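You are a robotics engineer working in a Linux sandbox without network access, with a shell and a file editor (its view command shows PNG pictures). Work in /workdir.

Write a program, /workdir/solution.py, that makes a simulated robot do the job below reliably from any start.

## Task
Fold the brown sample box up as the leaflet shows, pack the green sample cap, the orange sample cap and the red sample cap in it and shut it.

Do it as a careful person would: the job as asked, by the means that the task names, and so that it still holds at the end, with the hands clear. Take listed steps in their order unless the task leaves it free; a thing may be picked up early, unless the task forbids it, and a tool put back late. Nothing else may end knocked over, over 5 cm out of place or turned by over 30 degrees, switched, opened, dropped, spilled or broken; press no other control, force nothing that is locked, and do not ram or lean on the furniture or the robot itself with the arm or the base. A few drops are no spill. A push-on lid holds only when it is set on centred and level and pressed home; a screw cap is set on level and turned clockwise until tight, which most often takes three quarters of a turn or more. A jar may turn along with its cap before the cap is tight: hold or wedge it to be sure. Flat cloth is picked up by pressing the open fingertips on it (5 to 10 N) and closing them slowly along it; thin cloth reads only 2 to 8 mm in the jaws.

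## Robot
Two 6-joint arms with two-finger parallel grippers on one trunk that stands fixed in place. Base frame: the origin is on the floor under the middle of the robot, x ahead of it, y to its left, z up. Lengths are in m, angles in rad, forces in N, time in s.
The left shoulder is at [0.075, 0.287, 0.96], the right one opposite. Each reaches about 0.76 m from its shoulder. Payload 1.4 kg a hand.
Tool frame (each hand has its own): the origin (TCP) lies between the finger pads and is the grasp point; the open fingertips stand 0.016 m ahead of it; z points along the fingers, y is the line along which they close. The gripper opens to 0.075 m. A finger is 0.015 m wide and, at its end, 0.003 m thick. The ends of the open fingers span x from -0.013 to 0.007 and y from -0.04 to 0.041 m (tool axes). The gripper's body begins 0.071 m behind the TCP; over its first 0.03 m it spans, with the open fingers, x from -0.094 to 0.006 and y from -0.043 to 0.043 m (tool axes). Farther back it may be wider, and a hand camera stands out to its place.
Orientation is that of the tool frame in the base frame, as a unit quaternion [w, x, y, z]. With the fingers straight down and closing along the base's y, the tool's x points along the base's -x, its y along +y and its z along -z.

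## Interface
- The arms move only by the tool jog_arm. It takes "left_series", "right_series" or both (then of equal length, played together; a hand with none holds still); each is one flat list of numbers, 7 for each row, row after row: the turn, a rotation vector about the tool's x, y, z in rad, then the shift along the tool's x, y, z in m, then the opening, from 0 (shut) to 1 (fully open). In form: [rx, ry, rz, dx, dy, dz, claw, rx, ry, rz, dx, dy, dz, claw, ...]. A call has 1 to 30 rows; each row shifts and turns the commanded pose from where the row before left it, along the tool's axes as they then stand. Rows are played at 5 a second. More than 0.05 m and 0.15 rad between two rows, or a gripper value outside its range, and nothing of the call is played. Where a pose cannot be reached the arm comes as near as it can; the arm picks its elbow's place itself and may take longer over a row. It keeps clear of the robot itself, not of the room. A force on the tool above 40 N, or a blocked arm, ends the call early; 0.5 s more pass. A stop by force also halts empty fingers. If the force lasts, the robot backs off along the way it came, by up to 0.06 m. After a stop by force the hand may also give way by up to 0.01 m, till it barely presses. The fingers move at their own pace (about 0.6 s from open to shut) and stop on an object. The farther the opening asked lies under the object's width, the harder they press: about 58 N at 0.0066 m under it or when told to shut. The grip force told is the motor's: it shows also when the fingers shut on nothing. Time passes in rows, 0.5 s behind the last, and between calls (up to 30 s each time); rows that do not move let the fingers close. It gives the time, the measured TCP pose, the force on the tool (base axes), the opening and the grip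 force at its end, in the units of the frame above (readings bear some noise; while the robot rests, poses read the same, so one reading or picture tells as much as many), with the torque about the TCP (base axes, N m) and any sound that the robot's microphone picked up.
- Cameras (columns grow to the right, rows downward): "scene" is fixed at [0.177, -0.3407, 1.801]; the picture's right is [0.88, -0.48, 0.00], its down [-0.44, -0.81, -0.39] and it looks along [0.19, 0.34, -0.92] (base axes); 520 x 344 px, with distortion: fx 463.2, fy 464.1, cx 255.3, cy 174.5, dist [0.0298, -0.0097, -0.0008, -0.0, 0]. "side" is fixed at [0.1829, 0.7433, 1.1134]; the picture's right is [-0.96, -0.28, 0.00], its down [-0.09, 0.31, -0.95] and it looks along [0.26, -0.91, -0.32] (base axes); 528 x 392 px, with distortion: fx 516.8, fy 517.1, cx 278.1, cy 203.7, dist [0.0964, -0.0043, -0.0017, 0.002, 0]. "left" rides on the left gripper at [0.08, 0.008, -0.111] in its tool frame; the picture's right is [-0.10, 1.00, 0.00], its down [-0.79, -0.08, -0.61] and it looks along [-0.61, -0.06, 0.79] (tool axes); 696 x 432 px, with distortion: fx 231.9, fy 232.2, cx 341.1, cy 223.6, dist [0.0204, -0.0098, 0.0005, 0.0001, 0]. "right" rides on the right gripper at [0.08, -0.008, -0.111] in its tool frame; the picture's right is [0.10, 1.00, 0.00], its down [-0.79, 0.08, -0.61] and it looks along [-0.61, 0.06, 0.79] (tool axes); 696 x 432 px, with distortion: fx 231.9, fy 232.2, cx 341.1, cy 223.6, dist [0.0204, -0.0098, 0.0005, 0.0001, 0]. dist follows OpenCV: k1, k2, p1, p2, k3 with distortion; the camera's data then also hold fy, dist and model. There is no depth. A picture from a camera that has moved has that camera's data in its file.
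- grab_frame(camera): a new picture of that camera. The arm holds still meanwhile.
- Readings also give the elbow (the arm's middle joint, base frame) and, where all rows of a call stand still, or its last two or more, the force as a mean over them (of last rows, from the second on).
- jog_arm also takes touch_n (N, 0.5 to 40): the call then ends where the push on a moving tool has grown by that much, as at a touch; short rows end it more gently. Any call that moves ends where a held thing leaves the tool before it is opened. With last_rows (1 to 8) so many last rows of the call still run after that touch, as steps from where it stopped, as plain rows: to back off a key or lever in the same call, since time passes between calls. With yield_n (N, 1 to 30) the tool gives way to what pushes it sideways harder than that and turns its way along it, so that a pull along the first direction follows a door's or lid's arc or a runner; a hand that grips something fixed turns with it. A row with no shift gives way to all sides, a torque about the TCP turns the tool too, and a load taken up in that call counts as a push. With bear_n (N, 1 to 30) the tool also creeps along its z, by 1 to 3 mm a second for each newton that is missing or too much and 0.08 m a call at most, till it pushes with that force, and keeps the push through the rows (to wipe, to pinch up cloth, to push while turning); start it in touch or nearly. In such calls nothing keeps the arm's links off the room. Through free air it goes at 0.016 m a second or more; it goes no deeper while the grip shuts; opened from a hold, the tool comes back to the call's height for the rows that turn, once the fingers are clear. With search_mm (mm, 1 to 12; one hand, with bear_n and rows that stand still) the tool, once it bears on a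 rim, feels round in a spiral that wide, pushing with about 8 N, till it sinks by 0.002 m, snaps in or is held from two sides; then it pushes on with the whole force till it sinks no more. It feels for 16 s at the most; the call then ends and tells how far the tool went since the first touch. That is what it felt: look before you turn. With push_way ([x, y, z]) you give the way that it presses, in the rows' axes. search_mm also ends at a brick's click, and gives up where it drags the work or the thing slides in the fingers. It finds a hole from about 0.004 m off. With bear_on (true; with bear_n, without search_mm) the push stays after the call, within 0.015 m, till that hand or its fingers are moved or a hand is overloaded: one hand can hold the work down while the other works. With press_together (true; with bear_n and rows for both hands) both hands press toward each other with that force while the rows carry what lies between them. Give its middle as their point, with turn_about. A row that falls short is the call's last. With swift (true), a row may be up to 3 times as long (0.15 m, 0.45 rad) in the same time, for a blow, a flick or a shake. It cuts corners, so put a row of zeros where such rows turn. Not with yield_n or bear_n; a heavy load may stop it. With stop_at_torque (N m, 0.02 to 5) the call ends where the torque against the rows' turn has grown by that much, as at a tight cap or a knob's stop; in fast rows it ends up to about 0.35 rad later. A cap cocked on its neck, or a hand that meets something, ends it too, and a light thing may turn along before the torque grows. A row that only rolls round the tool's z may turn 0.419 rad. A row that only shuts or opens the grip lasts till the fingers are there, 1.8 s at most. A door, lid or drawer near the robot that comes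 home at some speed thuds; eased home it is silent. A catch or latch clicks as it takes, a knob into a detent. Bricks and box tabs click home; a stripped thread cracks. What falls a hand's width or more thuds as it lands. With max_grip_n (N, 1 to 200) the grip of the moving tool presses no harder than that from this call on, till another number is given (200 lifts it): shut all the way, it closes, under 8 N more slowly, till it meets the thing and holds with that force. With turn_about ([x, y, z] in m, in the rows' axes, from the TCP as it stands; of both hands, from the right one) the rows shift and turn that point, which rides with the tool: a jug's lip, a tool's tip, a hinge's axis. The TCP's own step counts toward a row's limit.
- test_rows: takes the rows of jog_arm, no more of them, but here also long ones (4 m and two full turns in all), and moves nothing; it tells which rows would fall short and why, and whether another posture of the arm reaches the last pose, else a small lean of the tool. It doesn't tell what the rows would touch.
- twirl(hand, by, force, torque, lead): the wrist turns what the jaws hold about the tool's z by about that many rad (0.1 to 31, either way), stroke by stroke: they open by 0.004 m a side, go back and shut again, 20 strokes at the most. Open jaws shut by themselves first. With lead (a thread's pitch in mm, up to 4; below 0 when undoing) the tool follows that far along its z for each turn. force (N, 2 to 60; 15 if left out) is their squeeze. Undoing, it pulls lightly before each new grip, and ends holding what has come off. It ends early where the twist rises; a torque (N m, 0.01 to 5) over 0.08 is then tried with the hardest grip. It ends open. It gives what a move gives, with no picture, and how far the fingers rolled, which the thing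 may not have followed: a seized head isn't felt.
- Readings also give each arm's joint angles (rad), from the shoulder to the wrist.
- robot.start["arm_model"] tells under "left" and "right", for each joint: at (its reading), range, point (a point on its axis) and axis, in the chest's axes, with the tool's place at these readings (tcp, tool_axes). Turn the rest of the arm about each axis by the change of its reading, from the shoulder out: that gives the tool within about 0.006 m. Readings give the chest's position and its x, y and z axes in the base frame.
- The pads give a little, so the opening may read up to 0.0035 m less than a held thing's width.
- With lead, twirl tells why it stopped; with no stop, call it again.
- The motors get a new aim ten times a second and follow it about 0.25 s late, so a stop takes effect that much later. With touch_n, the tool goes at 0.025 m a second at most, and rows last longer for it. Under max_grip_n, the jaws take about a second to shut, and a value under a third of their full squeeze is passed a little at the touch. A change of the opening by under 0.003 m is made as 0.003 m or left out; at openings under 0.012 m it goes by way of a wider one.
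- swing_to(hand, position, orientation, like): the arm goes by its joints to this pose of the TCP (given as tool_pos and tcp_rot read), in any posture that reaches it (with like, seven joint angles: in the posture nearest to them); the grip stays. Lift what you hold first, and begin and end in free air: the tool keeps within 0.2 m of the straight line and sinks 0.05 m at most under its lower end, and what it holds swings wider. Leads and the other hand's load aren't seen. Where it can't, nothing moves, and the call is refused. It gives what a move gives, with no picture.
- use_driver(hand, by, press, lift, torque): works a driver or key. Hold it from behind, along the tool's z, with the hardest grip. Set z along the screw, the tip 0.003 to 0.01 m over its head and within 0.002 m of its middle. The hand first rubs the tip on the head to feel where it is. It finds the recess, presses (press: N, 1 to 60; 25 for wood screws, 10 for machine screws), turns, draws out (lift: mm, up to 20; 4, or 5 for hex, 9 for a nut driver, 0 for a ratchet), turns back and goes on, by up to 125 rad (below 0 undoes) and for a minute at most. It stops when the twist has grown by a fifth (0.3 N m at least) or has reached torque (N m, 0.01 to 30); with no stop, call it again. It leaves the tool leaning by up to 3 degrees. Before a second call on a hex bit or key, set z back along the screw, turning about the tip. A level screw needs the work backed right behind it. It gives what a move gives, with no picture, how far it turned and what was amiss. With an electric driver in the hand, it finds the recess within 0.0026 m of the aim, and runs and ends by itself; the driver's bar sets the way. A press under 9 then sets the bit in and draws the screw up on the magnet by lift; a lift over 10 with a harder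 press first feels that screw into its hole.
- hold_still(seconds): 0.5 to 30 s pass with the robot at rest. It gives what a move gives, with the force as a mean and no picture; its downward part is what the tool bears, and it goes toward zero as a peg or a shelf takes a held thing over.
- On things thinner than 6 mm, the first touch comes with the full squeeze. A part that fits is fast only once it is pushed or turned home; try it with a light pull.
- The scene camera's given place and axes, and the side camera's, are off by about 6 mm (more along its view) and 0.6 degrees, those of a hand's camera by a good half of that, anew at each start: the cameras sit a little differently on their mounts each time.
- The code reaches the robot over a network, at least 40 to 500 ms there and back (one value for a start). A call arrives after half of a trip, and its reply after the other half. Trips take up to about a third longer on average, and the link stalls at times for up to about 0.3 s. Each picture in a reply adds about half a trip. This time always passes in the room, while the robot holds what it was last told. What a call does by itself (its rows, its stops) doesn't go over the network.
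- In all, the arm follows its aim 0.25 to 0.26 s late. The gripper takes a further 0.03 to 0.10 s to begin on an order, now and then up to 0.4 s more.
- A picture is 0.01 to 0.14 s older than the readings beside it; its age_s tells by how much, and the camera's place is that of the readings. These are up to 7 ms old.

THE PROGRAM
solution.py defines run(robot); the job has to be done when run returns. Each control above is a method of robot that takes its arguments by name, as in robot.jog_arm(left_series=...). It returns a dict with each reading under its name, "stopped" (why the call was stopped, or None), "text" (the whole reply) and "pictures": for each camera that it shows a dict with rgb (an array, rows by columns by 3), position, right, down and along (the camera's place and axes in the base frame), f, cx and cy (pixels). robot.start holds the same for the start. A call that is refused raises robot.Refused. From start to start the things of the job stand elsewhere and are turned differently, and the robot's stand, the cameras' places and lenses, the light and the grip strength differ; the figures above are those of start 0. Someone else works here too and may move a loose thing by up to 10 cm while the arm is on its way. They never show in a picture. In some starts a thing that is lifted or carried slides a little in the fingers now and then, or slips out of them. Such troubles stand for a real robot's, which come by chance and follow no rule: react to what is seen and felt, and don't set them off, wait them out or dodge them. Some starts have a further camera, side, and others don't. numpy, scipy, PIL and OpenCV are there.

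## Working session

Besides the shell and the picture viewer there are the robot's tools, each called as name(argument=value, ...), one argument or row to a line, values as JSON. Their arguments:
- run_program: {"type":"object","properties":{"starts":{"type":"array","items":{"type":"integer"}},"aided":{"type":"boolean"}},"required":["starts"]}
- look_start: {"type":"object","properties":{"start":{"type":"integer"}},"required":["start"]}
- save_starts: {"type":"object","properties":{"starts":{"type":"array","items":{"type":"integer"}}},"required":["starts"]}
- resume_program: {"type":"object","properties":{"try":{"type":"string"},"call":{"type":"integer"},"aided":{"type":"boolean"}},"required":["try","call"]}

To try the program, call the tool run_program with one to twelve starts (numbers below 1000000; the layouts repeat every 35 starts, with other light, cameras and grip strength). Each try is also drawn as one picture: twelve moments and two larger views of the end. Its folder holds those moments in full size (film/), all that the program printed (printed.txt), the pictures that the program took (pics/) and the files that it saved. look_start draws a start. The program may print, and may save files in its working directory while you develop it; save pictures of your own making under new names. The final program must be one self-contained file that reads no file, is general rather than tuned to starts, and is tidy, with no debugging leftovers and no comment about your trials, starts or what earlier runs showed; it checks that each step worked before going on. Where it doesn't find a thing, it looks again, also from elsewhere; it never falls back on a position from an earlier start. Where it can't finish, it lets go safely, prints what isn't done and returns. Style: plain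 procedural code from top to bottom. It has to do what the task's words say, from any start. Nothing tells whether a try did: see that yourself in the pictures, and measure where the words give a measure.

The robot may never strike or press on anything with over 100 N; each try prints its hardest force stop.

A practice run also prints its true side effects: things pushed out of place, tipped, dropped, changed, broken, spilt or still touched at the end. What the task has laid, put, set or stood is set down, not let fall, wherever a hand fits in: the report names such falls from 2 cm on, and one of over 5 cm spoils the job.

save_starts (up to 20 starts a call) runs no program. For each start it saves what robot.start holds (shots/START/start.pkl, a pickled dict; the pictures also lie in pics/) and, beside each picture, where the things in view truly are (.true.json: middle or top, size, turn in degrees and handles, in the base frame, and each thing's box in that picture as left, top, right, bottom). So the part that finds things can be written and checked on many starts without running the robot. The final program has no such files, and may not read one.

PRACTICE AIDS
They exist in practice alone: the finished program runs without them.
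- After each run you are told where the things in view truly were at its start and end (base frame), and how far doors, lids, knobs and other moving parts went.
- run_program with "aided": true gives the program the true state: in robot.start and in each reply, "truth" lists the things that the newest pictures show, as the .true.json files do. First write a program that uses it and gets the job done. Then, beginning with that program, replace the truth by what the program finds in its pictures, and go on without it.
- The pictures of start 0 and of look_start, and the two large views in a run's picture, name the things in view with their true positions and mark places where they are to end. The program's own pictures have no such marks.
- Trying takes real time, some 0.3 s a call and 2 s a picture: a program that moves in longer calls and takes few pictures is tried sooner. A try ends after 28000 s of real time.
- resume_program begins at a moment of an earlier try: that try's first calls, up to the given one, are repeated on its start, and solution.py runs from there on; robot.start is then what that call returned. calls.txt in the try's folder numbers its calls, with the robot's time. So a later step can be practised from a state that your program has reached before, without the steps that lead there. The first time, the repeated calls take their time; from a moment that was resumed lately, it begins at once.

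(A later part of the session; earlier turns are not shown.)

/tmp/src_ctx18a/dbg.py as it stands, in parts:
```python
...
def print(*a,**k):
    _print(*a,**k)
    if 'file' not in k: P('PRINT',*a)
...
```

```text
truly, parts that move: brown sample box front wall turns from 90 (shut) to 0 (open) degrees: -0 at the start, -0.3 to 90.7 on the way, 89.3 at the end; brown sample box wall top turns from 90 (shut) to 0 (open) degrees: -0 at the start, -0.1 to 98.6 on the way, 90.1 at the end; brown sample box inner wall turns from 90 (shut) to 0 (open) degrees: 0 at the start, -2.7 to 111 on the way, 89 at the end; brown sample box right side turns from 90 (shut) to 0 (open) degrees: 0 at the start, 0 to 148.8 on the way, 89.8 at the end; brown sample box right back ear turns from 90 (shut) to 0 (open) degrees: 0 at the start, -31.3 to 144.6 on the way, 89.3 at the end; brown sample box left front ear turns from 90 (shut) to 0 (open) degrees: 0 at the start, -28.7 to 146 on the way, 89.5 at the end; brown sample box left side turns from 90 (shut) to 0 (open) degrees: 0 at the start, 0 to 148.4 on the way, 90.3 at the end; brown sample box right front ear turns from 90 (shut) to 0 (open) degrees: 0 at the start, -30.6 to 146.7 on the way, 89.5 at the end
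The box is folded, packed and shut.

start 704640: the program ran to its end; ended at 1294 s after 676 calls; force stops 0; side effects: none; picture: runs/084_start704640/film.png
truly, at the start (base frame, m): brown sample box middle [0.435, -0.051, 0.741], turned 120.0 degrees; sample cap middle [0.5, 0.202, 0.753], turned 120.0 degrees; brown sample box inside top [0.434, -0.052, 0.743], turned 120.0 degrees; sample cap middle [0.601, -0.26, 0.753], turned 109.0 degrees; sample cap middle [0.436, -0.303, 0.753], turned -11.0 degrees; brown sample box right back ear middle [0.3, 0.012, 0.741], turned to 0.0 degrees (shut 90.0, open 0.0); brown sample box right side middle [0.375, 0.055, 0.741], turned to 0.0 degrees (shut 90.0, open 0.0); brown sample box right lid wing middle [0.231, -0.039, 0.741], turned to 0.0 degrees (shut 90.0, open 0.0); brown sample box right front ear middle [0.452, 0.099, 0.741], turned to 0.0 degrees (shut 90.0, open 0.0); brown sample box back wall middle [0.36, -0.095, 0.741], turned to -0.0 degrees (shut 90.0, open 0.0); brown sample box lid middle [0.288, -0.135, 0.741], turned to -0.0 degrees (shut 90.0, open 0.0); brown sample box lid flap middle [0.221, -0.174, 0.741], turned to -0.0 degrees (shut 90.0, open 0.0); brown sample box front wall middle [0.511, -0.008, 0.741], turned to -0.0 degrees (shut 90.0, open 0.0); brown sample box wall top middle [0.532, 0.004, 0.741], turned to -0.0 degrees (shut 90.0, open 0.0); brown sample box inner wall middle [0.552, 0.015, 0.741], turned to -0.0 degrees (shut 90.0, open 0.0); brown sample box left lid wing middle [0.342, -0.234, 0.741], turned to 0.0 degrees (shut 90.0, open 0.0)
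truly, at the end (base frame, m): brown sample box middle [0.413, -0.066, 0.741], turned 6.0 degrees; sample cap middle [0.353, -0.083, 0.756], turned 128.0 degrees; brown sample box inside top [0.413, -0.064, 0.743], turned 6.0 degrees; sample cap middle [0.406, -0.041, 0.756], turned 115.0 degrees; sample cap middle [0.471, -0.07, 0.756], turned -2.0 degrees; brown sample box left front ear middle [0.344, -0.137, 0.762], turned to 89.5 degrees (shut 90.0, open 0.0); brown sample box wall top middle [0.419, -0.129, 0.783], turned to 90.4 degrees (shut 90.0, open 0.0); brown sample box front wall middle [0.42, -0.133, 0.762], turned to 89.3 degrees (shut 90.0, open 0.0); brown sample box inner wall middle [0.419, -0.126, 0.762], turned to 88.6 degrees (shut 90.0, open 0.0); brown sample box lid flap middle [0.419, -0.121, 0.76], turned to 83.5 degrees (shut 90.0, open 0.0); brown sample box left side middle [0.312, -0.076, 0.762], turned to 89.9 degrees (shut 90.0, open 0.0); brown sample box left lid wing middle [0.316, -0.071, 0.764], turned to 89.2 degrees (shut 90.0, open 0.0); brown sample box lid middle [0.412, -0.059, 0.779], turned to 95.9 degrees (shut 90.0, open 0.0); brown sample box left back ear middle [0.329, -0.011, 0.762], turned to 89.3 degrees (shut 90.0, open 0.0); brown sample box right front ear middle [0.495, -0.122, 0.762], turned to 89.5 degrees (shut 90.0, open 0.0); brown sample box back wall middle [0.406, 0.001, 0.762], turned to 87.1 degrees (shut 90.0, open 0.0)
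truly, parts that move: brown sample box right back ear turns from 90 (shut) to 0 (open) degrees: 0 at the start, -31.6 to 145.6 on the way, 89.3 at the end; brown sample box right side turns from 90 (shut) to 0 (open) degrees: 0 at the start, -0.1 to 148.9 on the way, 90 at the end; brown sample box right lid wing turns from 90 (shut) to 0 (open) degrees: 0 at the start, -0.4 to 152.4 on the way, 89.2 at the end; brown sample box right front ear turns from 90 (shut) to 0 (open) degrees: 0 at the start, -31 to 146.5 on the way, 89.5 at the end; brown sample box back wall turns from 90 (shut) to 0 (open) degrees: -0 at the start, -0.7 to 90.7 on the way, 87.1 at the end; brown sample box lid turns from 90 (shut) to 0 (open) degrees: -0 at the start, -0.7 to 96 on the way, 95.9 at the end; brown sample box lid flap turns from 90 (shut) to 0 (open) degrees: -0 at the start, -4.6 to 108.9 on the way, 83.5 at the end; brown sample box front wall turns from 90 (shut) to 0 (open) degrees: -0 at the start, -0.1 to 90.7 on the way, 89.3 at the end
red cap: the right hand isn't holding the cap, or holds card with it
The box is folded, packed and shut.
```

```bash
cd /workdir; python3 - <<'E'
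from PIL import Image, ImageDraw
import glob
fs=sorted(glob.glob('runs/084_*/film/11_*.png'))
W,H=400,265
M=Image.new('RGB',(W*4,H*3))
for i,f in enumerate(fs):
    im=Image.open(f).convert('RGB').resize((W,H)); ImageDraw.Draw(im).text((4,4),f.split('/')[1],fill=(255,255,0)); M.paste(im,(i%4*W,i//4*H))
M.save('v/ends084.png')
E
cat src/a_arms.py
```

```text
"""Folds a die-cut mailer box, packs three caps in it and shuts it, with two arms.

The flat blank first serves as a calibration target for both arms. Each crease is then started by a pinch, folded
well past its place to beat the spring of the card, and measured in the hand cameras against a jointed model.
The base frame is in metres. The box frame is in millimetres: u from the front wall to the lid, v to the left of
that, z up from the table. Angles of tools and creases are in degrees, joint angles in radians.
"""
import re
from contextlib import suppress
from itertools import cycle, product
from types import SimpleNamespace

import cv2
import numpy as np
from scipy.ndimage import (binary_fill_holes, distance_transform_edt, gaussian_filter1d, map_coordinates,
                           uniform_filter1d)
from scipy.optimize import least_squares
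from scipy.spatial.transform import Rotation

HANDS = ("left", "right")
SIDE = {"left": 1, "right": -1}
OTHER = {"left": "right", "right": "left"}
TABLE = 0.74
UP = np.array([0.0, 0.0, 1.0])
FINGERS_DOWN = np.diag([-1.0, 1.0, -1.0])
WRIST_TO_TOOL = np.array([[0.0, 0, 1], [0, 1, 0], [-1, 0, 0]])
TOOL_OFFSET = np.array([0.044, 0, 0.1663])
JOINT_LOW = np.array([-2.58, -1.535, 0.27, -1.535, 0.035, -2.059])
JOINT_HIGH = np.array([3.01, 2.059, 3.054, 1.535, 3.106, 2.059])
JOINT_STIFFNESS = np.array([80, 80, 80, 10, 10, 10.0])
JOINT_FRICTION = np.radians([0.4, 1.1, 0.85, 1.0, 0.75, 0.8])
JOINT_PLAY = np.radians([0.14, 0.09, 0.08, 0.16, 0.14, 0.25])
JOINT_SAG = np.radians([0, 0, 0, 0.7, 0.7, 0.3])
FULL_GRIP = 200
# The robot keeps these balls (x, y, z in the tool frame, radius) off its shoulders and the block under its trunk.
# The first two ride on the fingers.
GUARD_BALLS = np.array([(-15, 0, -47, 49), (-15, 0, -47, 49), (-69, 0, -87, 61), (85, 0, -124, 33),
                        (-44, 0, -166, 45)]) / 1000
TRUNK = np.array([0.144, 0.414, 0.85])
LEAFLET_TOP = TABLE + 0.27

NOW = SimpleNamespace(robot=None, reply=None, sounds="", box=None, free=None, leaflets=None, caps={}, places={},
                      table_warmth={})
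ARM = {hand: SimpleNamespace() for hand in HANDS}


class Trouble(Exception):
    """A move was stopped or can't be made, or a check failed."""


# ---------------------------------------------------------------- geometry

def rot(vector):
    return cv2.Rodrigues(np.asarray(vector, float))[0]


def rotvec(matrix):
    return cv2.Rodrigues(matrix)[0].ravel()


def about(axis, degrees):
    return rot(np.asarray(axis, float) * np.radians(degrees))


def norm(vector):
    return float(np.linalg.norm(vector))


def sin(degrees):
    return np.sin(np.radians(degrees))


def cos(degrees):
    return np.cos(np.radians(degrees))


def wrap(degrees):
    return (degrees + 180) % 360 - 180


def facing(yaw, pitch=0.0, roll=0.0):
    """Fingers down and the camera looking toward yaw; pitch tips the fingers that way, roll to the left of it."""
    return about(UP, yaw) @ about((1, 0, 0), roll) @ about((0, -1, 0), pitch) @ FINGERS_DOWN


def fingertip(x=1.0, y=0.0):
    """A point in the plane of the fingertips, from millimetres along the tool's x and y."""
    return np.array([x, y, 16.0]) / 1000


# ---------------------------------------------------------------- arm model

def shoulder(hand):
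    return np.array([0.06, 0.3 * SIDE[hand], 0.96])


def chain(hand, q):
    """The nominal tool place and axes, and the place and axis of each joint."""
    s = SIDE[hand]
    links = (((0, 0, -s), 0, (0.02, 0, 0)), ((0, 1, 0), 0, (0, 0, 0.264)), ((0, 1, 0), np.pi / 2, (0.245, 0, 0.06)),
             ((0, 1, 0), 0, (0.074, 0, 0)), ((0, 0, s), np.pi / 2, (0, 0, 0)), ((-s, 0, 0), 0, (0, 0, 0)))
    place, turn, origins, axes = shoulder(hand), np.eye(3), [], []
    for angle, (axis, zero, link) in zip(q, links):
        origins.append(place)
        axes.append(turn @ axis)
        turn = turn @ rot(np.multiply(axis, angle - zero))
        place = place + turn @ link
    turn = turn @ WRIST_TO_TOOL
    return place + turn @ TOOL_OFFSET, turn, np.array(origins), np.array(axes)


def jacobian(hand, q, point):
    place, turn, origins, axes = chain(hand, q)
    return np.cross(axes, place + turn @ point - origins).T


def inverse(hand, place, turn):
    """The nominal joint angles for a tool pose."""
    s = SIDE[hand]
    wrist = place - turn @ TOOL_OFFSET - shoulder(hand)
    swing = np.arctan2(wrist[1], wrist[0])
    local = rot(-swing * UP) @ turn @ WRIST_TO_TOOL.T
    dip = np.arctan2(-local[2, 0], local[0, 0])
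    out, up = np.hypot(*wrist[:2]) - 0.02 - 0.074 * np.cos(dip), wrist[2] + 0.074 * np.sin(dip)
    upper, fore = 0.264, np.hypot(0.245, 0.06)
    stretch = (out ** 2 + up ** 2 - upper ** 2 - fore ** 2) / (2 * upper * fore)
    if abs(stretch) > 1:
        raise Trouble(f"the {hand} arm can't reach {np.round(place, 3)}")
    bend = np.arccos(stretch)
    lift = np.arctan2(out, up) - np.arctan2(fore * np.sin(bend), upper + fore * np.cos(bend))
    elbow = bend + np.arctan2(0.06, 0.245)
    return np.array([-s * swing, lift, elbow, dip - lift - elbow + np.pi / 2,
                     np.pi / 2 + s * np.arcsin(np.clip(local[1, 0], -1, 1)),
                     -s * np.arctan2(-local[1, 2], local[1, 1])])


def sag(hand, q):
    """How far the wrist joints give under the gripper's weight."""
    return JOINT_SAG * jacobian(hand, q, (-0.035, 0, -0.1))[2] * -8.8


def true_pose(hand, q, error):
    """The tool pose for joint readings q. error holds six joint offsets, then the shoulder's shift and tilt."""
    q = q + error[:6]
    place, turn = chain(hand, q + sag(hand, q))[:2]
    tilt = rot((*error[9:11], 0))
    return shoulder(hand) + error[6:9] + tilt @ (place - shoulder(hand)), tilt @ turn


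def solve(hand, at, turn, point, spare=0.03):
    """The joint readings at which a point of the tool truly lies at the given place."""
    error = ARM[hand].error
    tilt = rot((*error[9:11], 0)).T
    q = inverse(hand, shoulder(hand) + tilt @ (at - turn @ point - shoulder(hand) - error[6:9]), tilt @ turn)
    q = q - sag(hand, q) - error[:6]
    if np.any(q < JOINT_LOW + spare) or np.any(q > JOINT_HIGH - spare):
        raise Trouble(f"a joint of the {hand} arm is at its limit for {np.round(at, 3)}")
    return q


def clearance(hand, at, turn, point=fingertip(), opening=0):
    """How far the arm keeps off the robot and the leaflets; far below zero for a joint near its limit."""
    try:
        q = solve(hand, at, turn, point, spare=0.1)
    except Trouble:
        return -1
    place, axes, origins, _ = chain(hand, q)
    balls = place + GUARD_BALLS[:, :3] @ axes.T + np.outer((1, -1, 0, 0, 0), axes[:, 1]) * opening / 2000
    to_trunk = np.linalg.norm(np.maximum(np.abs(balls) - TRUNK, 0), axis=1)
    to_shoulder = np.linalg.norm(np.maximum(np.abs(balls - shoulder(hand)) - 0.048 * UP, 0), axis=1) - 0.04
    wrist = np.array([0.3 * origins[2] + 0.7 * origins[3], origins[3], origins[4]])
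    to_leaflets = np.maximum(sample(NOW.leaflets, cell(wrist)), wrist[:, 2] - LEAFLET_TOP) - 0.045
    return min((np.minimum(to_trunk, to_shoulder) - GUARD_BALLS[:, 3]).min(), to_leaflets.min()) if q[2] > 0.62 else -1


def can_reach(hand, at, turn, opening=0):
    return clearance(hand, at, turn, opening=opening) > 0.011


def less_play(hand, q):
    """Joint readings, less the play on the side that each motor pulls to."""
    return q - JOINT_PLAY * np.clip((ARM[hand].command_q - q) / (JOINT_FRICTION - JOINT_PLAY), -1, 1)


def joints(hand):
    return less_play(hand, np.delete(NOW.reply[hand + "_joint angles"], 2))


def where(hand):
    """The true place of the tool point in use, and the tool's axes."""
    place, turn = true_pose(hand, joints(hand), ARM[hand].error)
    return place + turn @ ARM[hand].aim["point"], turn


def gap(hand):
    return NOW.reply[hand + "_gripper_width"] * 1000


# ---------------------------------------------------------------- moving

def rebase(hand):
    """Takes the measured pose as the command, as the robot does at the start and after a stop."""
    arm = ARM[hand]
    w, x, y, z = NOW.reply[hand + "_tcp_rot"]
    arm.command = np.array(NOW.reply[hand + "_tool_pos"]), Rotation.from_quat([x, y, z, w]).as_matrix()
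    arm.command_q = np.delete(NOW.reply[hand + "_joint angles"], 2)


def reset_command(hand):
    """A row that falls short leaves the robot's command unknown. A swing to where the hand is makes it known again."""
    rebase(hand)
    with suppress(NOW.robot.Refused):
        NOW.reply = NOW.robot.swing_to(hand=hand, position=NOW.reply[hand + "_tool_pos"],
                                       orientation=NOW.reply[hand + "_tcp_rot"], like=NOW.reply[hand + "_joint angles"])


def aim_here(hand):
    arm = ARM[hand]
    arm.q, arm.heading = joints(hand), np.zeros(6)
    at, turn = where(hand)
    arm.aim.update(at=at, turn=turn, push=np.zeros(3))


def to(at=None, turn=None, gap=None, push=None, point=None):
    """A waypoint: the place of a tool point, the tool's axes, the opening in mm and the force to push with."""
    given = dict(at=at, turn=turn, gap=gap, push=push, point=point)
    return {key: value for key, value in given.items() if value is not None}


def use(hand, point):
    """Steers another point of the tool from now on."""
    aim = ARM[hand].aim
    aim.update(at=aim["at"] + aim["turn"] @ (point - aim["point"]), point=point)


def target(hand, q, aim):
    """The joint command that leads q by the friction and by what it takes to push as aimed."""
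    arm = ARM[hand]
    arm.heading = np.clip(arm.heading + (q - arm.q) / np.radians(0.15), -1, 1)
    arm.q = q
    lead = np.where(arm.heading > 0, *arm.friction) * arm.heading
    lead = lead + jacobian(hand, q, aim["point"]).T @ aim["push"] / JOINT_STIFFNESS
    return np.clip(q + lead, JOINT_LOW + 0.02, JOINT_HIGH - 0.02), aim["gap"]


def row(hand, q, opening):
    arm = ARM[hand]
    (place, turn), (new_place, new_turn) = arm.command, chain(hand, q)[:2]
    shift, twist = turn.T @ (new_place - place), rotvec(turn.T @ new_turn)
    share = 1 / max(1, norm(shift) / 0.049, norm(twist) / 0.148)
    arm.command, arm.command_q = (place + turn @ shift * share, turn @ rot(twist * share)), q
    return [float(value) for value in (*twist * share, *shift * share, np.clip(opening / 75, 0, 1))]


def play(targets, **options):
    """Plays joint commands for one or both hands. Springy card can look like a lost load: that stop is passed."""
    NOW.sounds = ""
    for _ in range(20):
        count = len(next(iter(targets.values())))
        if not count:
            return
        idle = {hand: [(arm.command_q, arm.aim["gap"])] * count for hand, arm in ARM.items()}
        series = {hand + "_series": [value for step in steps[:30] for value in row(hand, *step)]
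                  for hand, steps in targets.items()}
        NOW.reply = NOW.robot.jog_arm(**series, **options)
        text = NOW.reply["text"]
        NOW.sounds += " ".join(re.findall("heard.*", text))
        if not NOW.reply["stopped"]:
            if "out of reach" in text:
                for hand in targets:
                    reset_command(hand)
                break
            targets = {hand: steps[30:] for hand, steps in targets.items()}
            continue
        for hand in HANDS:
            rebase(hand)
        stop = re.search(r"stopped in row (\d+)", text)
        if not stop or "left the tool" not in text:
            break
        done = min(int(stop.group(1)), count) - 1
        targets = {hand: steps[done:done + 1] + steps[done:] for hand, steps in {**idle, **targets}.items()}
    for hand in HANDS:
        aim_here(hand)
    raise Trouble(f"a move was cut short ({NOW.reply['stopped'] or 'out of reach'})")


def blend(start, end, share):
    mixed = {key: start[key] + (end[key] - start[key]) * share for key in ("at", "push", "point")}
    return dict(mixed, gap=end["gap"], turn=start["turn"] @ rot(rotvec(start["turn"].T @ end["turn"]) * share))


def move(ways, step=0.025, turn_step=0.11, push_step=5, hold=1, **options):
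    """Moves one or both hands along straight lines through their waypoints, then holds for some rows."""
    aims = {hand: [ARM[hand].aim] for hand in ways}
    for leg in zip(*ways.values()):
        ends = {hand: (aims[hand][-1], {**aims[hand][-1], **way}) for hand, way in zip(ways, leg)}
        count = max(max(1, norm(b["at"] - a["at"]) / step, norm(b["point"] - a["point"]) / step,
                        norm(rotvec(a["turn"].T @ b["turn"])) / turn_step, norm(b["push"] - a["push"]) / push_step)
                    for a, b in ends.values())
        count = int(np.ceil(count - 1e-6))
        for hand in ways:
            aims[hand] += [blend(*ends[hand], (i + 1) / count) for i in range(count)]
    aims = {hand: steps[1:] + steps[-1:] * hold for hand, steps in aims.items()}
    poses = {hand: [solve(hand, aim["at"], aim["turn"], aim["point"]) for aim in aims[hand]] for hand in ways}
    for hand in ways:
        ARM[hand].aim = aims[hand][-1]
    play({hand: [target(hand, *pair) for pair in zip(poses[hand], aims[hand])] for hand in ways}, **options)


def go(hand, *ways, **options):
    move({hand: ways}, **options)


def travel(ways, hold=0, **options):
    """Moves one or both hands by their joints through free air."""
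    aims = {hand: {**ARM[hand].aim, "push": np.zeros(3), "point": fingertip(), **way} for hand, way in ways.items()}
    ends = {hand: (ARM[hand].q, solve(hand, aim["at"], aim["turn"], aim["point"])) for hand, aim in aims.items()}
    count = 1
    for hand in ways:
        poses = [chain(hand, q) for q in np.linspace(*ends[hand], 11)]
        for a, b in zip(poses, poses[1:]):
            count = max(count, 10 * norm(b[0] - a[0]) / 0.04, 10 * norm(rotvec(a[1].T @ b[1])) / 0.125)
        ARM[hand].aim = aims[hand]
    shares = np.minimum(1, np.arange(1, np.ceil(count) + 1 + hold) / np.ceil(count))
    play({hand: [target(hand, a + (b - a) * share, aims[hand]) for share in shares]
          for hand, (a, b) in ends.items()}, **options)


def settle(hand, tries=2):
    """Learns each joint's friction from where it came to rest, and closes in on the aim."""
    arm = ARM[hand]
    for left in range(tries, -1, -1):
        arm.q = joints(hand)
        lag = (arm.command_q - arm.q) * arm.heading
        for j in np.flatnonzero(np.abs(arm.heading) > 0.99):
            arm.friction[int(arm.heading[j] < 0), j] = np.clip(lag[j], 0.2 * JOINT_FRICTION[j], 2.4 * JOINT_FRICTION[j])
        if not left or norm(where(hand)[0] - arm.aim["at"]) < 0.0012:
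            return
        go(hand, to(), hold=2)


def servo(ways, most, **options):
    """Follows waypoints against a load, each hand pushing harder (up to most newtons) for what it falls short."""
    for leg in zip(*ways.values()):
        move({hand: [way] for hand, way in zip(ways, leg)}, **options)
        for hand in ways:
            aim = ARM[hand].aim
            levers = jacobian(hand, joints(hand), aim["point"])
            push = aim["push"] + 0.6 * np.linalg.solve(levers / JOINT_STIFFNESS @ levers.T, aim["at"] - where(hand)[0])
            aim["push"] = push * most / max(most, norm(push))


def wait(seconds):
    NOW.reply = NOW.robot.hold_still(seconds=seconds)
```

View /workdir/v/ends084.png

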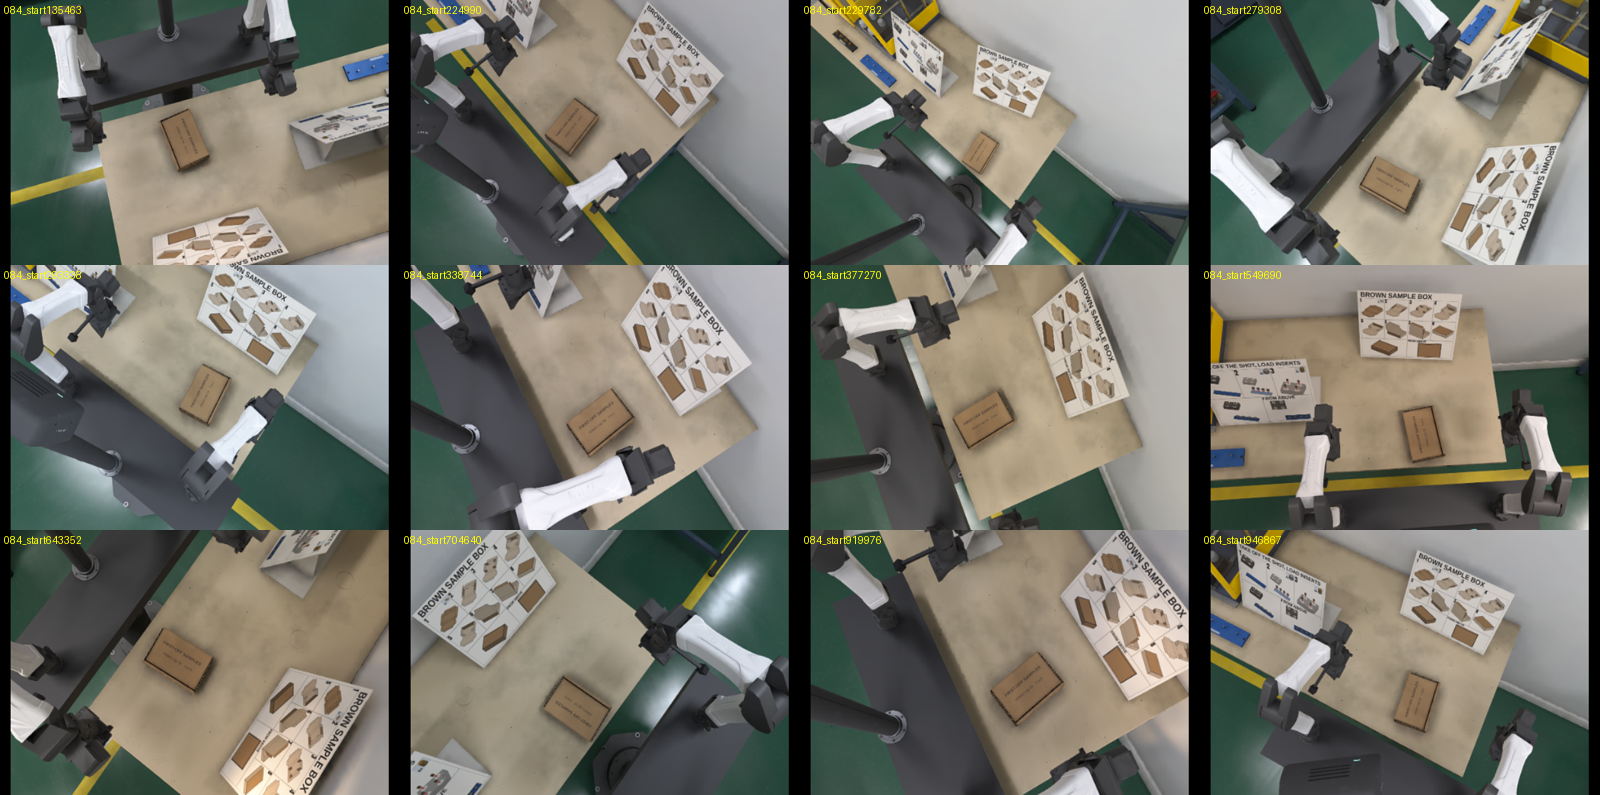

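```bash
cd /workdir; cat src/c_setup.py src/e_caps.py
```

```text
# ---------------------------------------------------------------- calibration

# x, y toward the hand's own side, height, then yaw, pitch and roll toward the other side
CALIBRATION_POSES = ((0.36, 0.14, 0.20, 0, 8, 12), (0.36, 0.24, 0.13, 75, 15, 0), (0.38, 0.17, 0.09, 0, 12, 50),
                     (0.45, 0.08, 0.11, 10, 28, 0), (0.35, 0.05, 0.10, 10, 25, -35), (0.36, 0.02, 0.10, -55, 0, 12),
                     (0.29, 0.06, 0.10, 20, 0, 0))
ARM_DOUBT = np.repeat([0.04, 0.006, 0.014, 0.003, 0.006], [6, 3, 2, 3, 3])
FINGER_APEXES = np.array([(0.0065, -0.0395, 0.016), (0.0065, 0.0395, 0.016)])


def resting(hand):
    return to(np.array([0.27, 0.32 * SIDE[hand] - 0.02, 0.91]), facing(0))


def rest(*hands):
    away = [hand for hand in hands if norm(ARM[hand].aim["at"] - resting(hand)["at"]) > 0.02]
    if away:
        travel({hand: resting(hand) for hand in away})


def find_apexes(view):
    """Where the two open fingertips end in a hand camera's picture; not a number where the background is dark."""
    apexes = np.full((2, 2), np.nan)
    for k, (column, line) in enumerate(np.int32(project(view, FINGER_APEXES, MOUNT[view.camera]))):
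        patch = np.float32(view.rgb[line - 16:line + 16, column - 20:column + 20, 0])
        patch = cv2.resize(cv2.GaussianBlur(patch, (0, 0), 0.6), None, fx=4, fy=4, interpolation=cv2.INTER_CUBIC)
        dark, light = np.percentile(patch, 2), np.median(patch[:40])
        labels = cv2.connectedComponents(np.uint8(patch < (dark + light) / 2))[1]
        lines, columns = np.nonzero(labels == np.bincount(labels[-1], minlength=2)[1:].argmax() + 1)
        if light > 2 * dark and len(lines) and lines.min() > 8:
            apexes[k] = column - 20.375 + columns[lines < lines.min() + 4].mean() / 4, line - 16.5 + lines.min() / 4
    return apexes


def fit_arms(views, box):
    """Fits both arms' errors to the camera poses seen against the blank. Gives the worst view's misfit."""
    middle = np.array([box["x"], box["y"], TABLE])
    noise = np.diag(np.repeat([0.0005, 0.002], 3) ** 2)
    weights = [np.linalg.cholesky(np.linalg.inv(view.doubt + noise)).T for view in views]
    apexes = {view.camera: (view, np.ma.median(np.ma.masked_invalid(
        [other.apexes for other in views if other.camera == view.camera]), axis=0)) for view in views}
    scales = np.r_[ARM_DOUBT, ARM_DOUBT, 0.03, 0.03, 0.1]

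    def misses(x):
        x = x * scales
        errors, shift, turn = dict(zip(HANDS, x[:34].reshape(2, 17))), flat(x[34:36]), rot(x[36] * UP)
        parts = []
        for view, weight in zip(views, weights):
            place, axes = camera_pose(view.camera, view.q, errors[view.camera])
            seen_place, seen_axes = middle + shift + turn @ (view.seen[0] - middle), turn @ view.seen[1]
            parts.append(weight @ np.r_[place - seen_place, rotvec(axes @ seen_axes.T)])
        for hand, (view, pixels) in apexes.items():
            expected = project(view, FINGER_APEXES, mount(hand, errors[hand]))
            parts.append(np.ma.filled(expected - pixels, 0).ravel() / 0.6)
        return np.concatenate(parts + [x / scales])

    result = least_squares(misses, np.zeros(len(scales)), loss="soft_l1", f_scale=2, ftol=1e-4)
    x = result.x * scales
    for hand, error in zip(HANDS, x[:34].reshape(2, 17)):
        ARM[hand].error = error
        aim_here(hand)
    for view in views:
        view.pose = camera_pose(view.camera, view.q, ARM[view.camera].error)
    NOW.box = {**box, "x": box["x"] + x[34], "y": box["y"] + x[35], "yaw": box["yaw"] + np.degrees(x[36])}
    return np.sqrt((result.fun[:6 * len(views)].reshape(-1, 6) ** 2).mean(1)).max()


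def sight_blank(view, box):
    """Adds to a view the pose that its camera must have if the flat blank lies as box says."""
    near = search([view], box, np.arange(-9, 10, 3), 0.08)
    turn = about(UP, box["yaw"] - near["yaw"])
    place = flat([box["x"], box["y"]]) + turn @ (view.pose[0] - flat([near["x"], near["y"]]))
    result = fit([SimpleNamespace(**{**vars(view), "pose": (place, turn @ view.pose[1])})], box, {}, (0.015, 0.06),
                 (20, 14, 9, 6, 4, 3))
    view.seen, view.doubt, view.apexes = result.poses[0], result.doubt * 2, find_apexes(view)
    return result.hits > 60 and result.share > 0.75


def calibrate():
    """Finds the flat blank and looks at it from many postures with each hand."""
    for _ in range(3):
        travel({hand: dict(resting(hand), gap=75) for hand in HANDS}, hold=3)
        overview = [take_view(camera) for camera in ("scene", *HANDS)]
        blank = {"x": 0.4, "y": 0.0, "yaw": 0.0, **dict.fromkeys(PANELS, 0.0)}
        blank = search(overview, blank, np.arange(0, 360, 6), 0.35)
        views = []
        for hand in HANDS:
            s = SIDE[hand]
            for x, y, height, yaw, pitch, roll in CALIBRATION_POSES:
                travel({hand: to(np.array([x, s * y, TABLE + height]), facing(-s * yaw, pitch, -s * roll))}, hold=4)
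                settle(hand, tries=0)
                view = take_view(hand)
                if sight_blank(view, blank):
                    views.append(view)
                    if len(views) == 1 or views[-2].camera != hand:
                        fit_arms(views, blank)
            travel({hand: to(np.array([0.3, s * 0.15, 0.9]), facing(0))})
            rest(hand)
        if all(sum(view.camera == hand for view in views) >= 5 for hand in HANDS) and fit_arms(views, blank) < 3:
            for view in overview[1:]:
                view.pose = camera_pose(view.camera, view.q, ARM[view.camera].error)
            return overview + views
    raise Trouble("the flat box wasn't seen well enough to calibrate the arms")


# ---------------------------------------------------------------- table and caps

CAPS = ("green", "orange", "red")
CAP_RADIUS, CAP_HEIGHT = 0.029, 0.026


def cap_colours(view):
    red, green, blue = view.colours
    fiery = (red - green > 0.28) & (red - blue > 0.5)
    yellowish = green - blue > 0.4 * (red - green)
    return {"green": (green - red > 0.35) & (green - blue > 0.22),
            "orange": fiery & yellowish, "red": fiery & ~yellowish}


def find_cap(views, colour):
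    """The place of a cap in the nearest view that shows it whole, or None."""
    found = []
    for view in views:
        mask = np.uint8(from_above(view, cap_colours(view)[colour], CAP_HEIGHT / 2) > 0.5)
        for contour in cv2.findContours(mask, cv2.RETR_EXTERNAL, cv2.CHAIN_APPROX_SIMPLE)[0]:
            moments = cv2.moments(cv2.convexHull(contour))
            if moments["m00"] < 80:
                continue
            place = GRID[0, 0] + CELL * np.array([moments["m01"], moments["m10"]]) / moments["m00"]
            sight = np.append(place, TABLE) - view.pose[0]
            radius = CAP_RADIUS - CELL / 2
            whole = np.pi * radius ** 2 + 2 * radius * CAP_HEIGHT * norm(sight[:2]) / -sight[2]
            misfit = abs(moments["m00"] * CELL ** 2 / whole - 1)
            if misfit < 0.25 and place[0] < 0.78 and abs(place[1]) < 0.58:
                looming = 0.004 * sight[:2] / max(norm(sight[:2]), 0.05)  # the rim is nearer the lens than the foot
                found.append((norm(sight) + 2 * misfit, *(place - looming)))
    return np.array(min(found)[1:]) if found else None


def footprint(pieces):
    return paint(GRID.shape[:2], [cell(piece) for piece in pieces])


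def distances(marked):
    """For each cell of GRID, how far it is to the nearest marked one."""
    return distance_transform_edt(marked == 0) * CELL if marked.any() else np.ones(marked.shape)


def room(start, way):
    """How far the free table goes from a place in a direction."""
    steps = np.arange(0, 0.8, CELL)
    return steps[np.argmin(sample(np.float32(NOW.free), cell(np.array(start) + np.outer(steps, way))) > 0.5)]


def table_edges():
    """The x of the table's near edge, the x where the free table ends ahead, and the y of its right edge."""
    far = 0.4 + min(room((0.4, y), (1, 0)) for y in (-0.1, 0, 0.1))
    return 0.4 - room((0.4, 0), (-1, 0)), far, -room((0.4, 0), (0, -1))


def map_table(views):
    """Marks the cells that more views show as table or card than as floor, leaflet or anything else."""
    votes = 0
    for view in views:
        labels = cv2.connectedComponents(cv2.erode(np.uint8(view.card != 0), np.ones((3, 3))))[1]
        table = (labels > 0) & (np.bincount(labels.ravel())[labels] > 6000)
        grey = (view.light < -0.7) & (view.colours[1] - view.colours[0] < 0.23)
        caps = cv2.dilate(np.uint8(sum(cap_colours(view).values())), np.ones((9, 9))) > 0
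        votes = votes + from_above(view, np.where(table, 1, np.where(grey | caps, 0, -1)))
    disc = cv2.getStructuringElement(cv2.MORPH_ELLIPSE, (19, 19))
    free = cv2.morphologyEx(np.uint8(votes > 0.5), cv2.MORPH_CLOSE, disc) & (votes > -1.5)
    labels = cv2.connectedComponents(cv2.morphologyEx(free, cv2.MORPH_OPEN, disc))[1]
    free = binary_fill_holes(labels == np.bincount(labels[labels > 0]).argmax())
    bare = free & (distances(footprint(solids(NOW.box))) > 0.02)  # the blank may overhang the table's edge
    NOW.free = free & (footprint([GRID[bare]]) > 0)
    near, _, right = table_edges()
    NOW.leaflets = distances(~NOW.free & (GRID[..., 0] > near + 0.08) & (GRID[..., 1] > right + 0.05))

# ---------------------------------------------------------------- handling the caps

# x, y, z in the tool frame and radius: the open fingertips, the gripper's body, the wrist and the camera
HAND_BALLS = np.array([(-5, -39, 6, 8), (-5, 39, 6, 8), (-70, -25, -90, 24), (-70, 25, -90, 24), (-15, -25, -90, 24),
                       (-15, 25, -90, 24), (-44, 0, -166, 42), (88, 0, -111, 34)]) / 1000
GRIP_HEIGHT = TABLE + 0.009
SLOTS = {"green": (-11, 59), "orange": (24, 0), "red": (-11, -59)}


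def obstacles(colour):
    """What stands around a cap, as name -> (top, distance map)."""
    x, y = np.moveaxis(GRID, -1, 0)
    tops = [(solid[:, 2].max() - TABLE, solid) for solid in solids(NOW.box)]
    caps = [np.linalg.norm(GRID - place, axis=-1) - CAP_RADIUS for other, place in NOW.caps.items() if other != colour]
    return {"leaflets": (LEAFLET_TOP, NOW.leaflets),
            "trunk": (TRUNK[2], distances((x < TRUNK[0]) & (np.abs(y) < TRUNK[1]))),
            "walls": (TABLE + 0.046, distances(footprint([solid for top, solid in tops if top > 0.012]))),
            "lid": (box_top(), distances(footprint([solid for top, solid in tops if top > 0.055]))),
            "caps": (TABLE + CAP_HEIGHT, np.min(caps + [np.ones(x.shape)], axis=0))}


def crowding(around, path):
    """A cost that grows as the hand, along a path, comes within 2 cm of what stands around."""
    balls = np.array([at + (HAND_BALLS[:, :3] - fingertip()) @ turn.T for at, turn in path])
    gaps = [np.maximum(sample(far, cell(balls)), balls[..., 2] - top) - HAND_BALLS[:, 3]
            for top, far in around.values()]
    return (np.maximum(0, 1 - np.array(gaps) / 0.02) ** 2).sum()


def plan_carry(colour, goal, end_yaw, tried):
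    """The hand and the path that carry a cap low and level to its goal with the most room, or None. Grips at the
    yaws in tried are avoided."""
    start, around = NOW.caps[colour], obstacles(colour)
    elbowed = np.array([min(start[0], goal[0]), max(tuple(start), tuple(goal))[1]])
    options = []
    for detour, corner in enumerate(((start + goal) / 2, elbowed)):
        track = np.vstack([np.linspace(start, corner, 9), np.linspace(corner, goal, 9)[1:]])
        lifts = np.interp(sample(around["walls"][1], cell(track)), (0.06, 0.1), (0.068, 0.034))
        places = np.column_stack([np.vstack([start, track, goal]), GRIP_HEIGHT + np.r_[0, lifts, 0.002]])
        for pitch, yaw in product((-15, 0, 10, 20, 30), range(-90, 91, 15)):
            for last in {yaw, -60, 60} if end_yaw is None else {end_yaw}:
                yaws = np.interp(range(len(places)), (3, 15), (yaw, last))
                path = [(at, facing(heading, pitch)) for at, heading in zip(places, yaws)]
                likeness = sum(max(0, 1 - abs(yaw - other) / 40) for other in tried)
                effort = 0.1 * detour + max(pitch, -3 * pitch) / 100 + (abs(yaw) + abs(last - yaw)) / 1000
                options.append((crowding(around, path) + likeness + effort, yaw, path))
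    for _, yaw, path in sorted(options, key=lambda option: option[0]):
        for hand in HANDS[::1 if start[1] + goal[1] > 0 else -1]:
            hovers = [(at + 0.08 * UP, turn) for at, turn in (path[0], path[-1])]
            if all(can_reach(hand, at, turn, 75) for at, turn in hovers + path):
                tried.append(yaw)
                return hand, path
    return None


def locate(colour):
    """Looks for a cap from several places over the table."""
    for x, y in ((0.29, 0.29), (0.36, 0.12), (0.22, 0.42)):
        for hand in HANDS:
            rise(hand, box_top() + 0.04)
        z = max(TABLE + 0.17, box_top() + 0.05)
        travel({hand: to(np.array([x, y * SIDE[hand], z]), facing(0), 75) for hand in HANDS}, hold=3)
        place = find_cap([take_view(camera) for camera in ("scene", *HANDS)], colour)
        if place is not None:
            NOW.caps[colour] = place
            return
    raise Trouble(f"the {colour} cap isn't to be seen")


def check_cap(hand):
    if not 50 < gap(hand) < 58.2:
        raise Trouble(f"the {hand} hand isn't holding the cap, or holds card with it")


def lower(hand, at):
    """Comes straight down to a place, with a little help against the joints' friction. Tells whether it got there."""
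    go(hand, to(at), step=0.008, hold=2)
    if where(hand)[0][2] > at[2] + 0.004:
        go(hand, to(push=-2 * UP), hold=2)
    return where(hand)[0][2] < at[2] + 0.0065


def deliver(hand, path):
    """Carries the held cap along a path and lowers it at the end. Tells whether it got down."""
    go(hand, *[to(*step, push=np.zeros(3)) for step in path[1:-1]], hold=2)
    check_cap(hand)
    settle(hand, tries=1)
    return lower(hand, path[-1][0])


def carry_cap(colour, hand, path):
    """Looks at the cap from close by, takes it and sets it down. If its place is blocked, it is put back."""
    at, turn = path[0]
    come(hand, to(at + 0.08 * UP, turn, 75))
    go(hand, to(at + 0.07 * UP), hold=4)
    seen = find_cap([take_view(hand)], colour)
    if seen is None or norm(seen - at[:2]) > 0.025:
        raise Trouble("it isn't where it was")
    path = [(np.append(seen, place[2]), axes) for place, axes in path[:2]] + path[2:]
    go(hand, to(path[0][0] + 0.026 * UP), step=0.015, hold=2)
    settle(hand, tries=1)
    if not lower(hand, path[0][0]):
        raise Trouble("the fingers don't get down beside it")
    go(hand, to(gap=0), hold=3, max_grip_n=15)
    check_cap(hand)
    arrived = deliver(hand, path)
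    if not arrived:
        deliver(hand, path[::-1])
    check_cap(hand)
    NOW.caps[colour], at = where(hand)[0][:2], ARM[hand].aim["at"]
    go(hand, to(gap=66), to(), to(at + 0.04 * UP, push=np.zeros(3)), to(at + 0.08 * UP), hold=0, max_grip_n=FULL_GRIP)
    if not arrived:
        raise Trouble("it doesn't get down to its place")


def reach_map(*hands):
    """The distance of each cell from the nearest shoulder of these hands."""
    return np.min([np.linalg.norm(GRID - shoulder(hand)[:2], axis=-1) for hand in hands], axis=0)


def best_place(colour, worth):
    """The cell of most worth among those where a cap stands safely and can be taken up again."""
    around, reach = obstacles(colour), reach_map(*HANDS)
    fits = ((distances(~NOW.free) > 0.045) & (around["caps"][1] > 0.055) & (around["walls"][1] > 0.05)
            & (reach > 0.21) & (reach < 0.56) & (around["trunk"][1] > 0.11))
    worth = worth + 0.2 * np.minimum(around["leaflets"][1], 0.13)
    return GRID.reshape(-1, 2)[np.where(fits, worth, -np.inf).argmax()]


def move_cap(colour, worth=None):
    """Sets a cap down in its slot in the box or, given each cell's worth, at the best place on the table. Goes by way
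    of a handier place if no one grip serves. Finds the box and the cap anew after any trouble."""
    tried = []
    for _ in range(8):
        goal = spot(*SLOTS[colour])[:2] if worth is None else best_place(colour, worth)
        try:
            plan = plan_carry(colour, goal, wrap(NOW.box["yaw"] - 90) if worth is None else None, tried)
            if plan:
                return carry_cap(colour, *plan)
            halfway = (NOW.caps[colour] + goal) / 2
            handy = best_place(colour, -np.linalg.norm(GRID - halfway, axis=-1) - 3 * np.abs(reach_map(*HANDS) - 0.34))
            plan = plan_carry(colour, handy, None, tried)
            if not plan:
                raise Trouble("it is out of reach")
            carry_cap(colour, *plan)
            tried = []
        except (Trouble, NOW.robot.Refused) as trouble:
            print(f"{colour} cap: {trouble}")
            back_off()
            survey()
            locate(colour)
    raise Trouble(f"couldn't move the {colour} cap")


def working_area(route, box):
    """The distance of each cell from where the box, and the hands lying low beside it, will pass."""
    pieces = []
    poses = [[NOW.box[key] for key in POSE]] + [NOW.places[name] for name in route]
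    for a, b in zip(poses, poses[1:]):
        for share in np.linspace(0, 1, 12):
            pose = np.add(a, share * np.array([b[0] - a[0], b[1] - a[1], wrap(b[2] - a[2])]))
            pieces += [solid[solid[:, 2] < TABLE + 0.05] for solid in solids({**box, **dict(zip(POSE, pose))})]
    for name, (x, y, yaw) in zip(route, poses[1:]):
        pieces += [flat([x, y]) + flat(zone) / 1000 @ about(UP, yaw).T for zone in LOW_ZONES.get(name, [])]
    return distances(footprint([piece for piece in pieces if len(piece)]))


def clear_way(route, **folds):
    """Parks the caps away from where the box, with the given folds, will be worked on."""
    leeway = np.minimum(working_area(route, {**NOW.box, **folds}), 0.07)
    for colour in CAPS * 2:
        place = NOW.caps[colour]
        effort = 0.02 * np.linalg.norm(GRID - place, axis=-1) + 0.1 * np.maximum(reach_map(*HANDS), 0.42)
        worth = leeway - effort - (GRID[..., 1] * place[1] < 0)
        present, better = sample(leeway, cell(np.array([place, best_place(colour, worth)])))
        if present < min(0.045, better - 0.012):
            move_cap(colour, worth)
```

```bash
cd /workdir; python3 -c "
import random
random.seed(78)
L=[2,22,25,27,33,11,18]
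print([276241, 170334, 641053, 726807, 761739]+[random.randrange(100,28000)*35+l for l in L])"; cmp solution.py /tmp/final_b.py && echo same; grep -nE "open\(|pickle|truth|import os|/workdir|DB\.|P\(" solution.py
```

```text
[276241, 170334, 641053, 726807, 761739, 937582, 218737, 113635, 347822, 765973, 841201, 298638]
same
```

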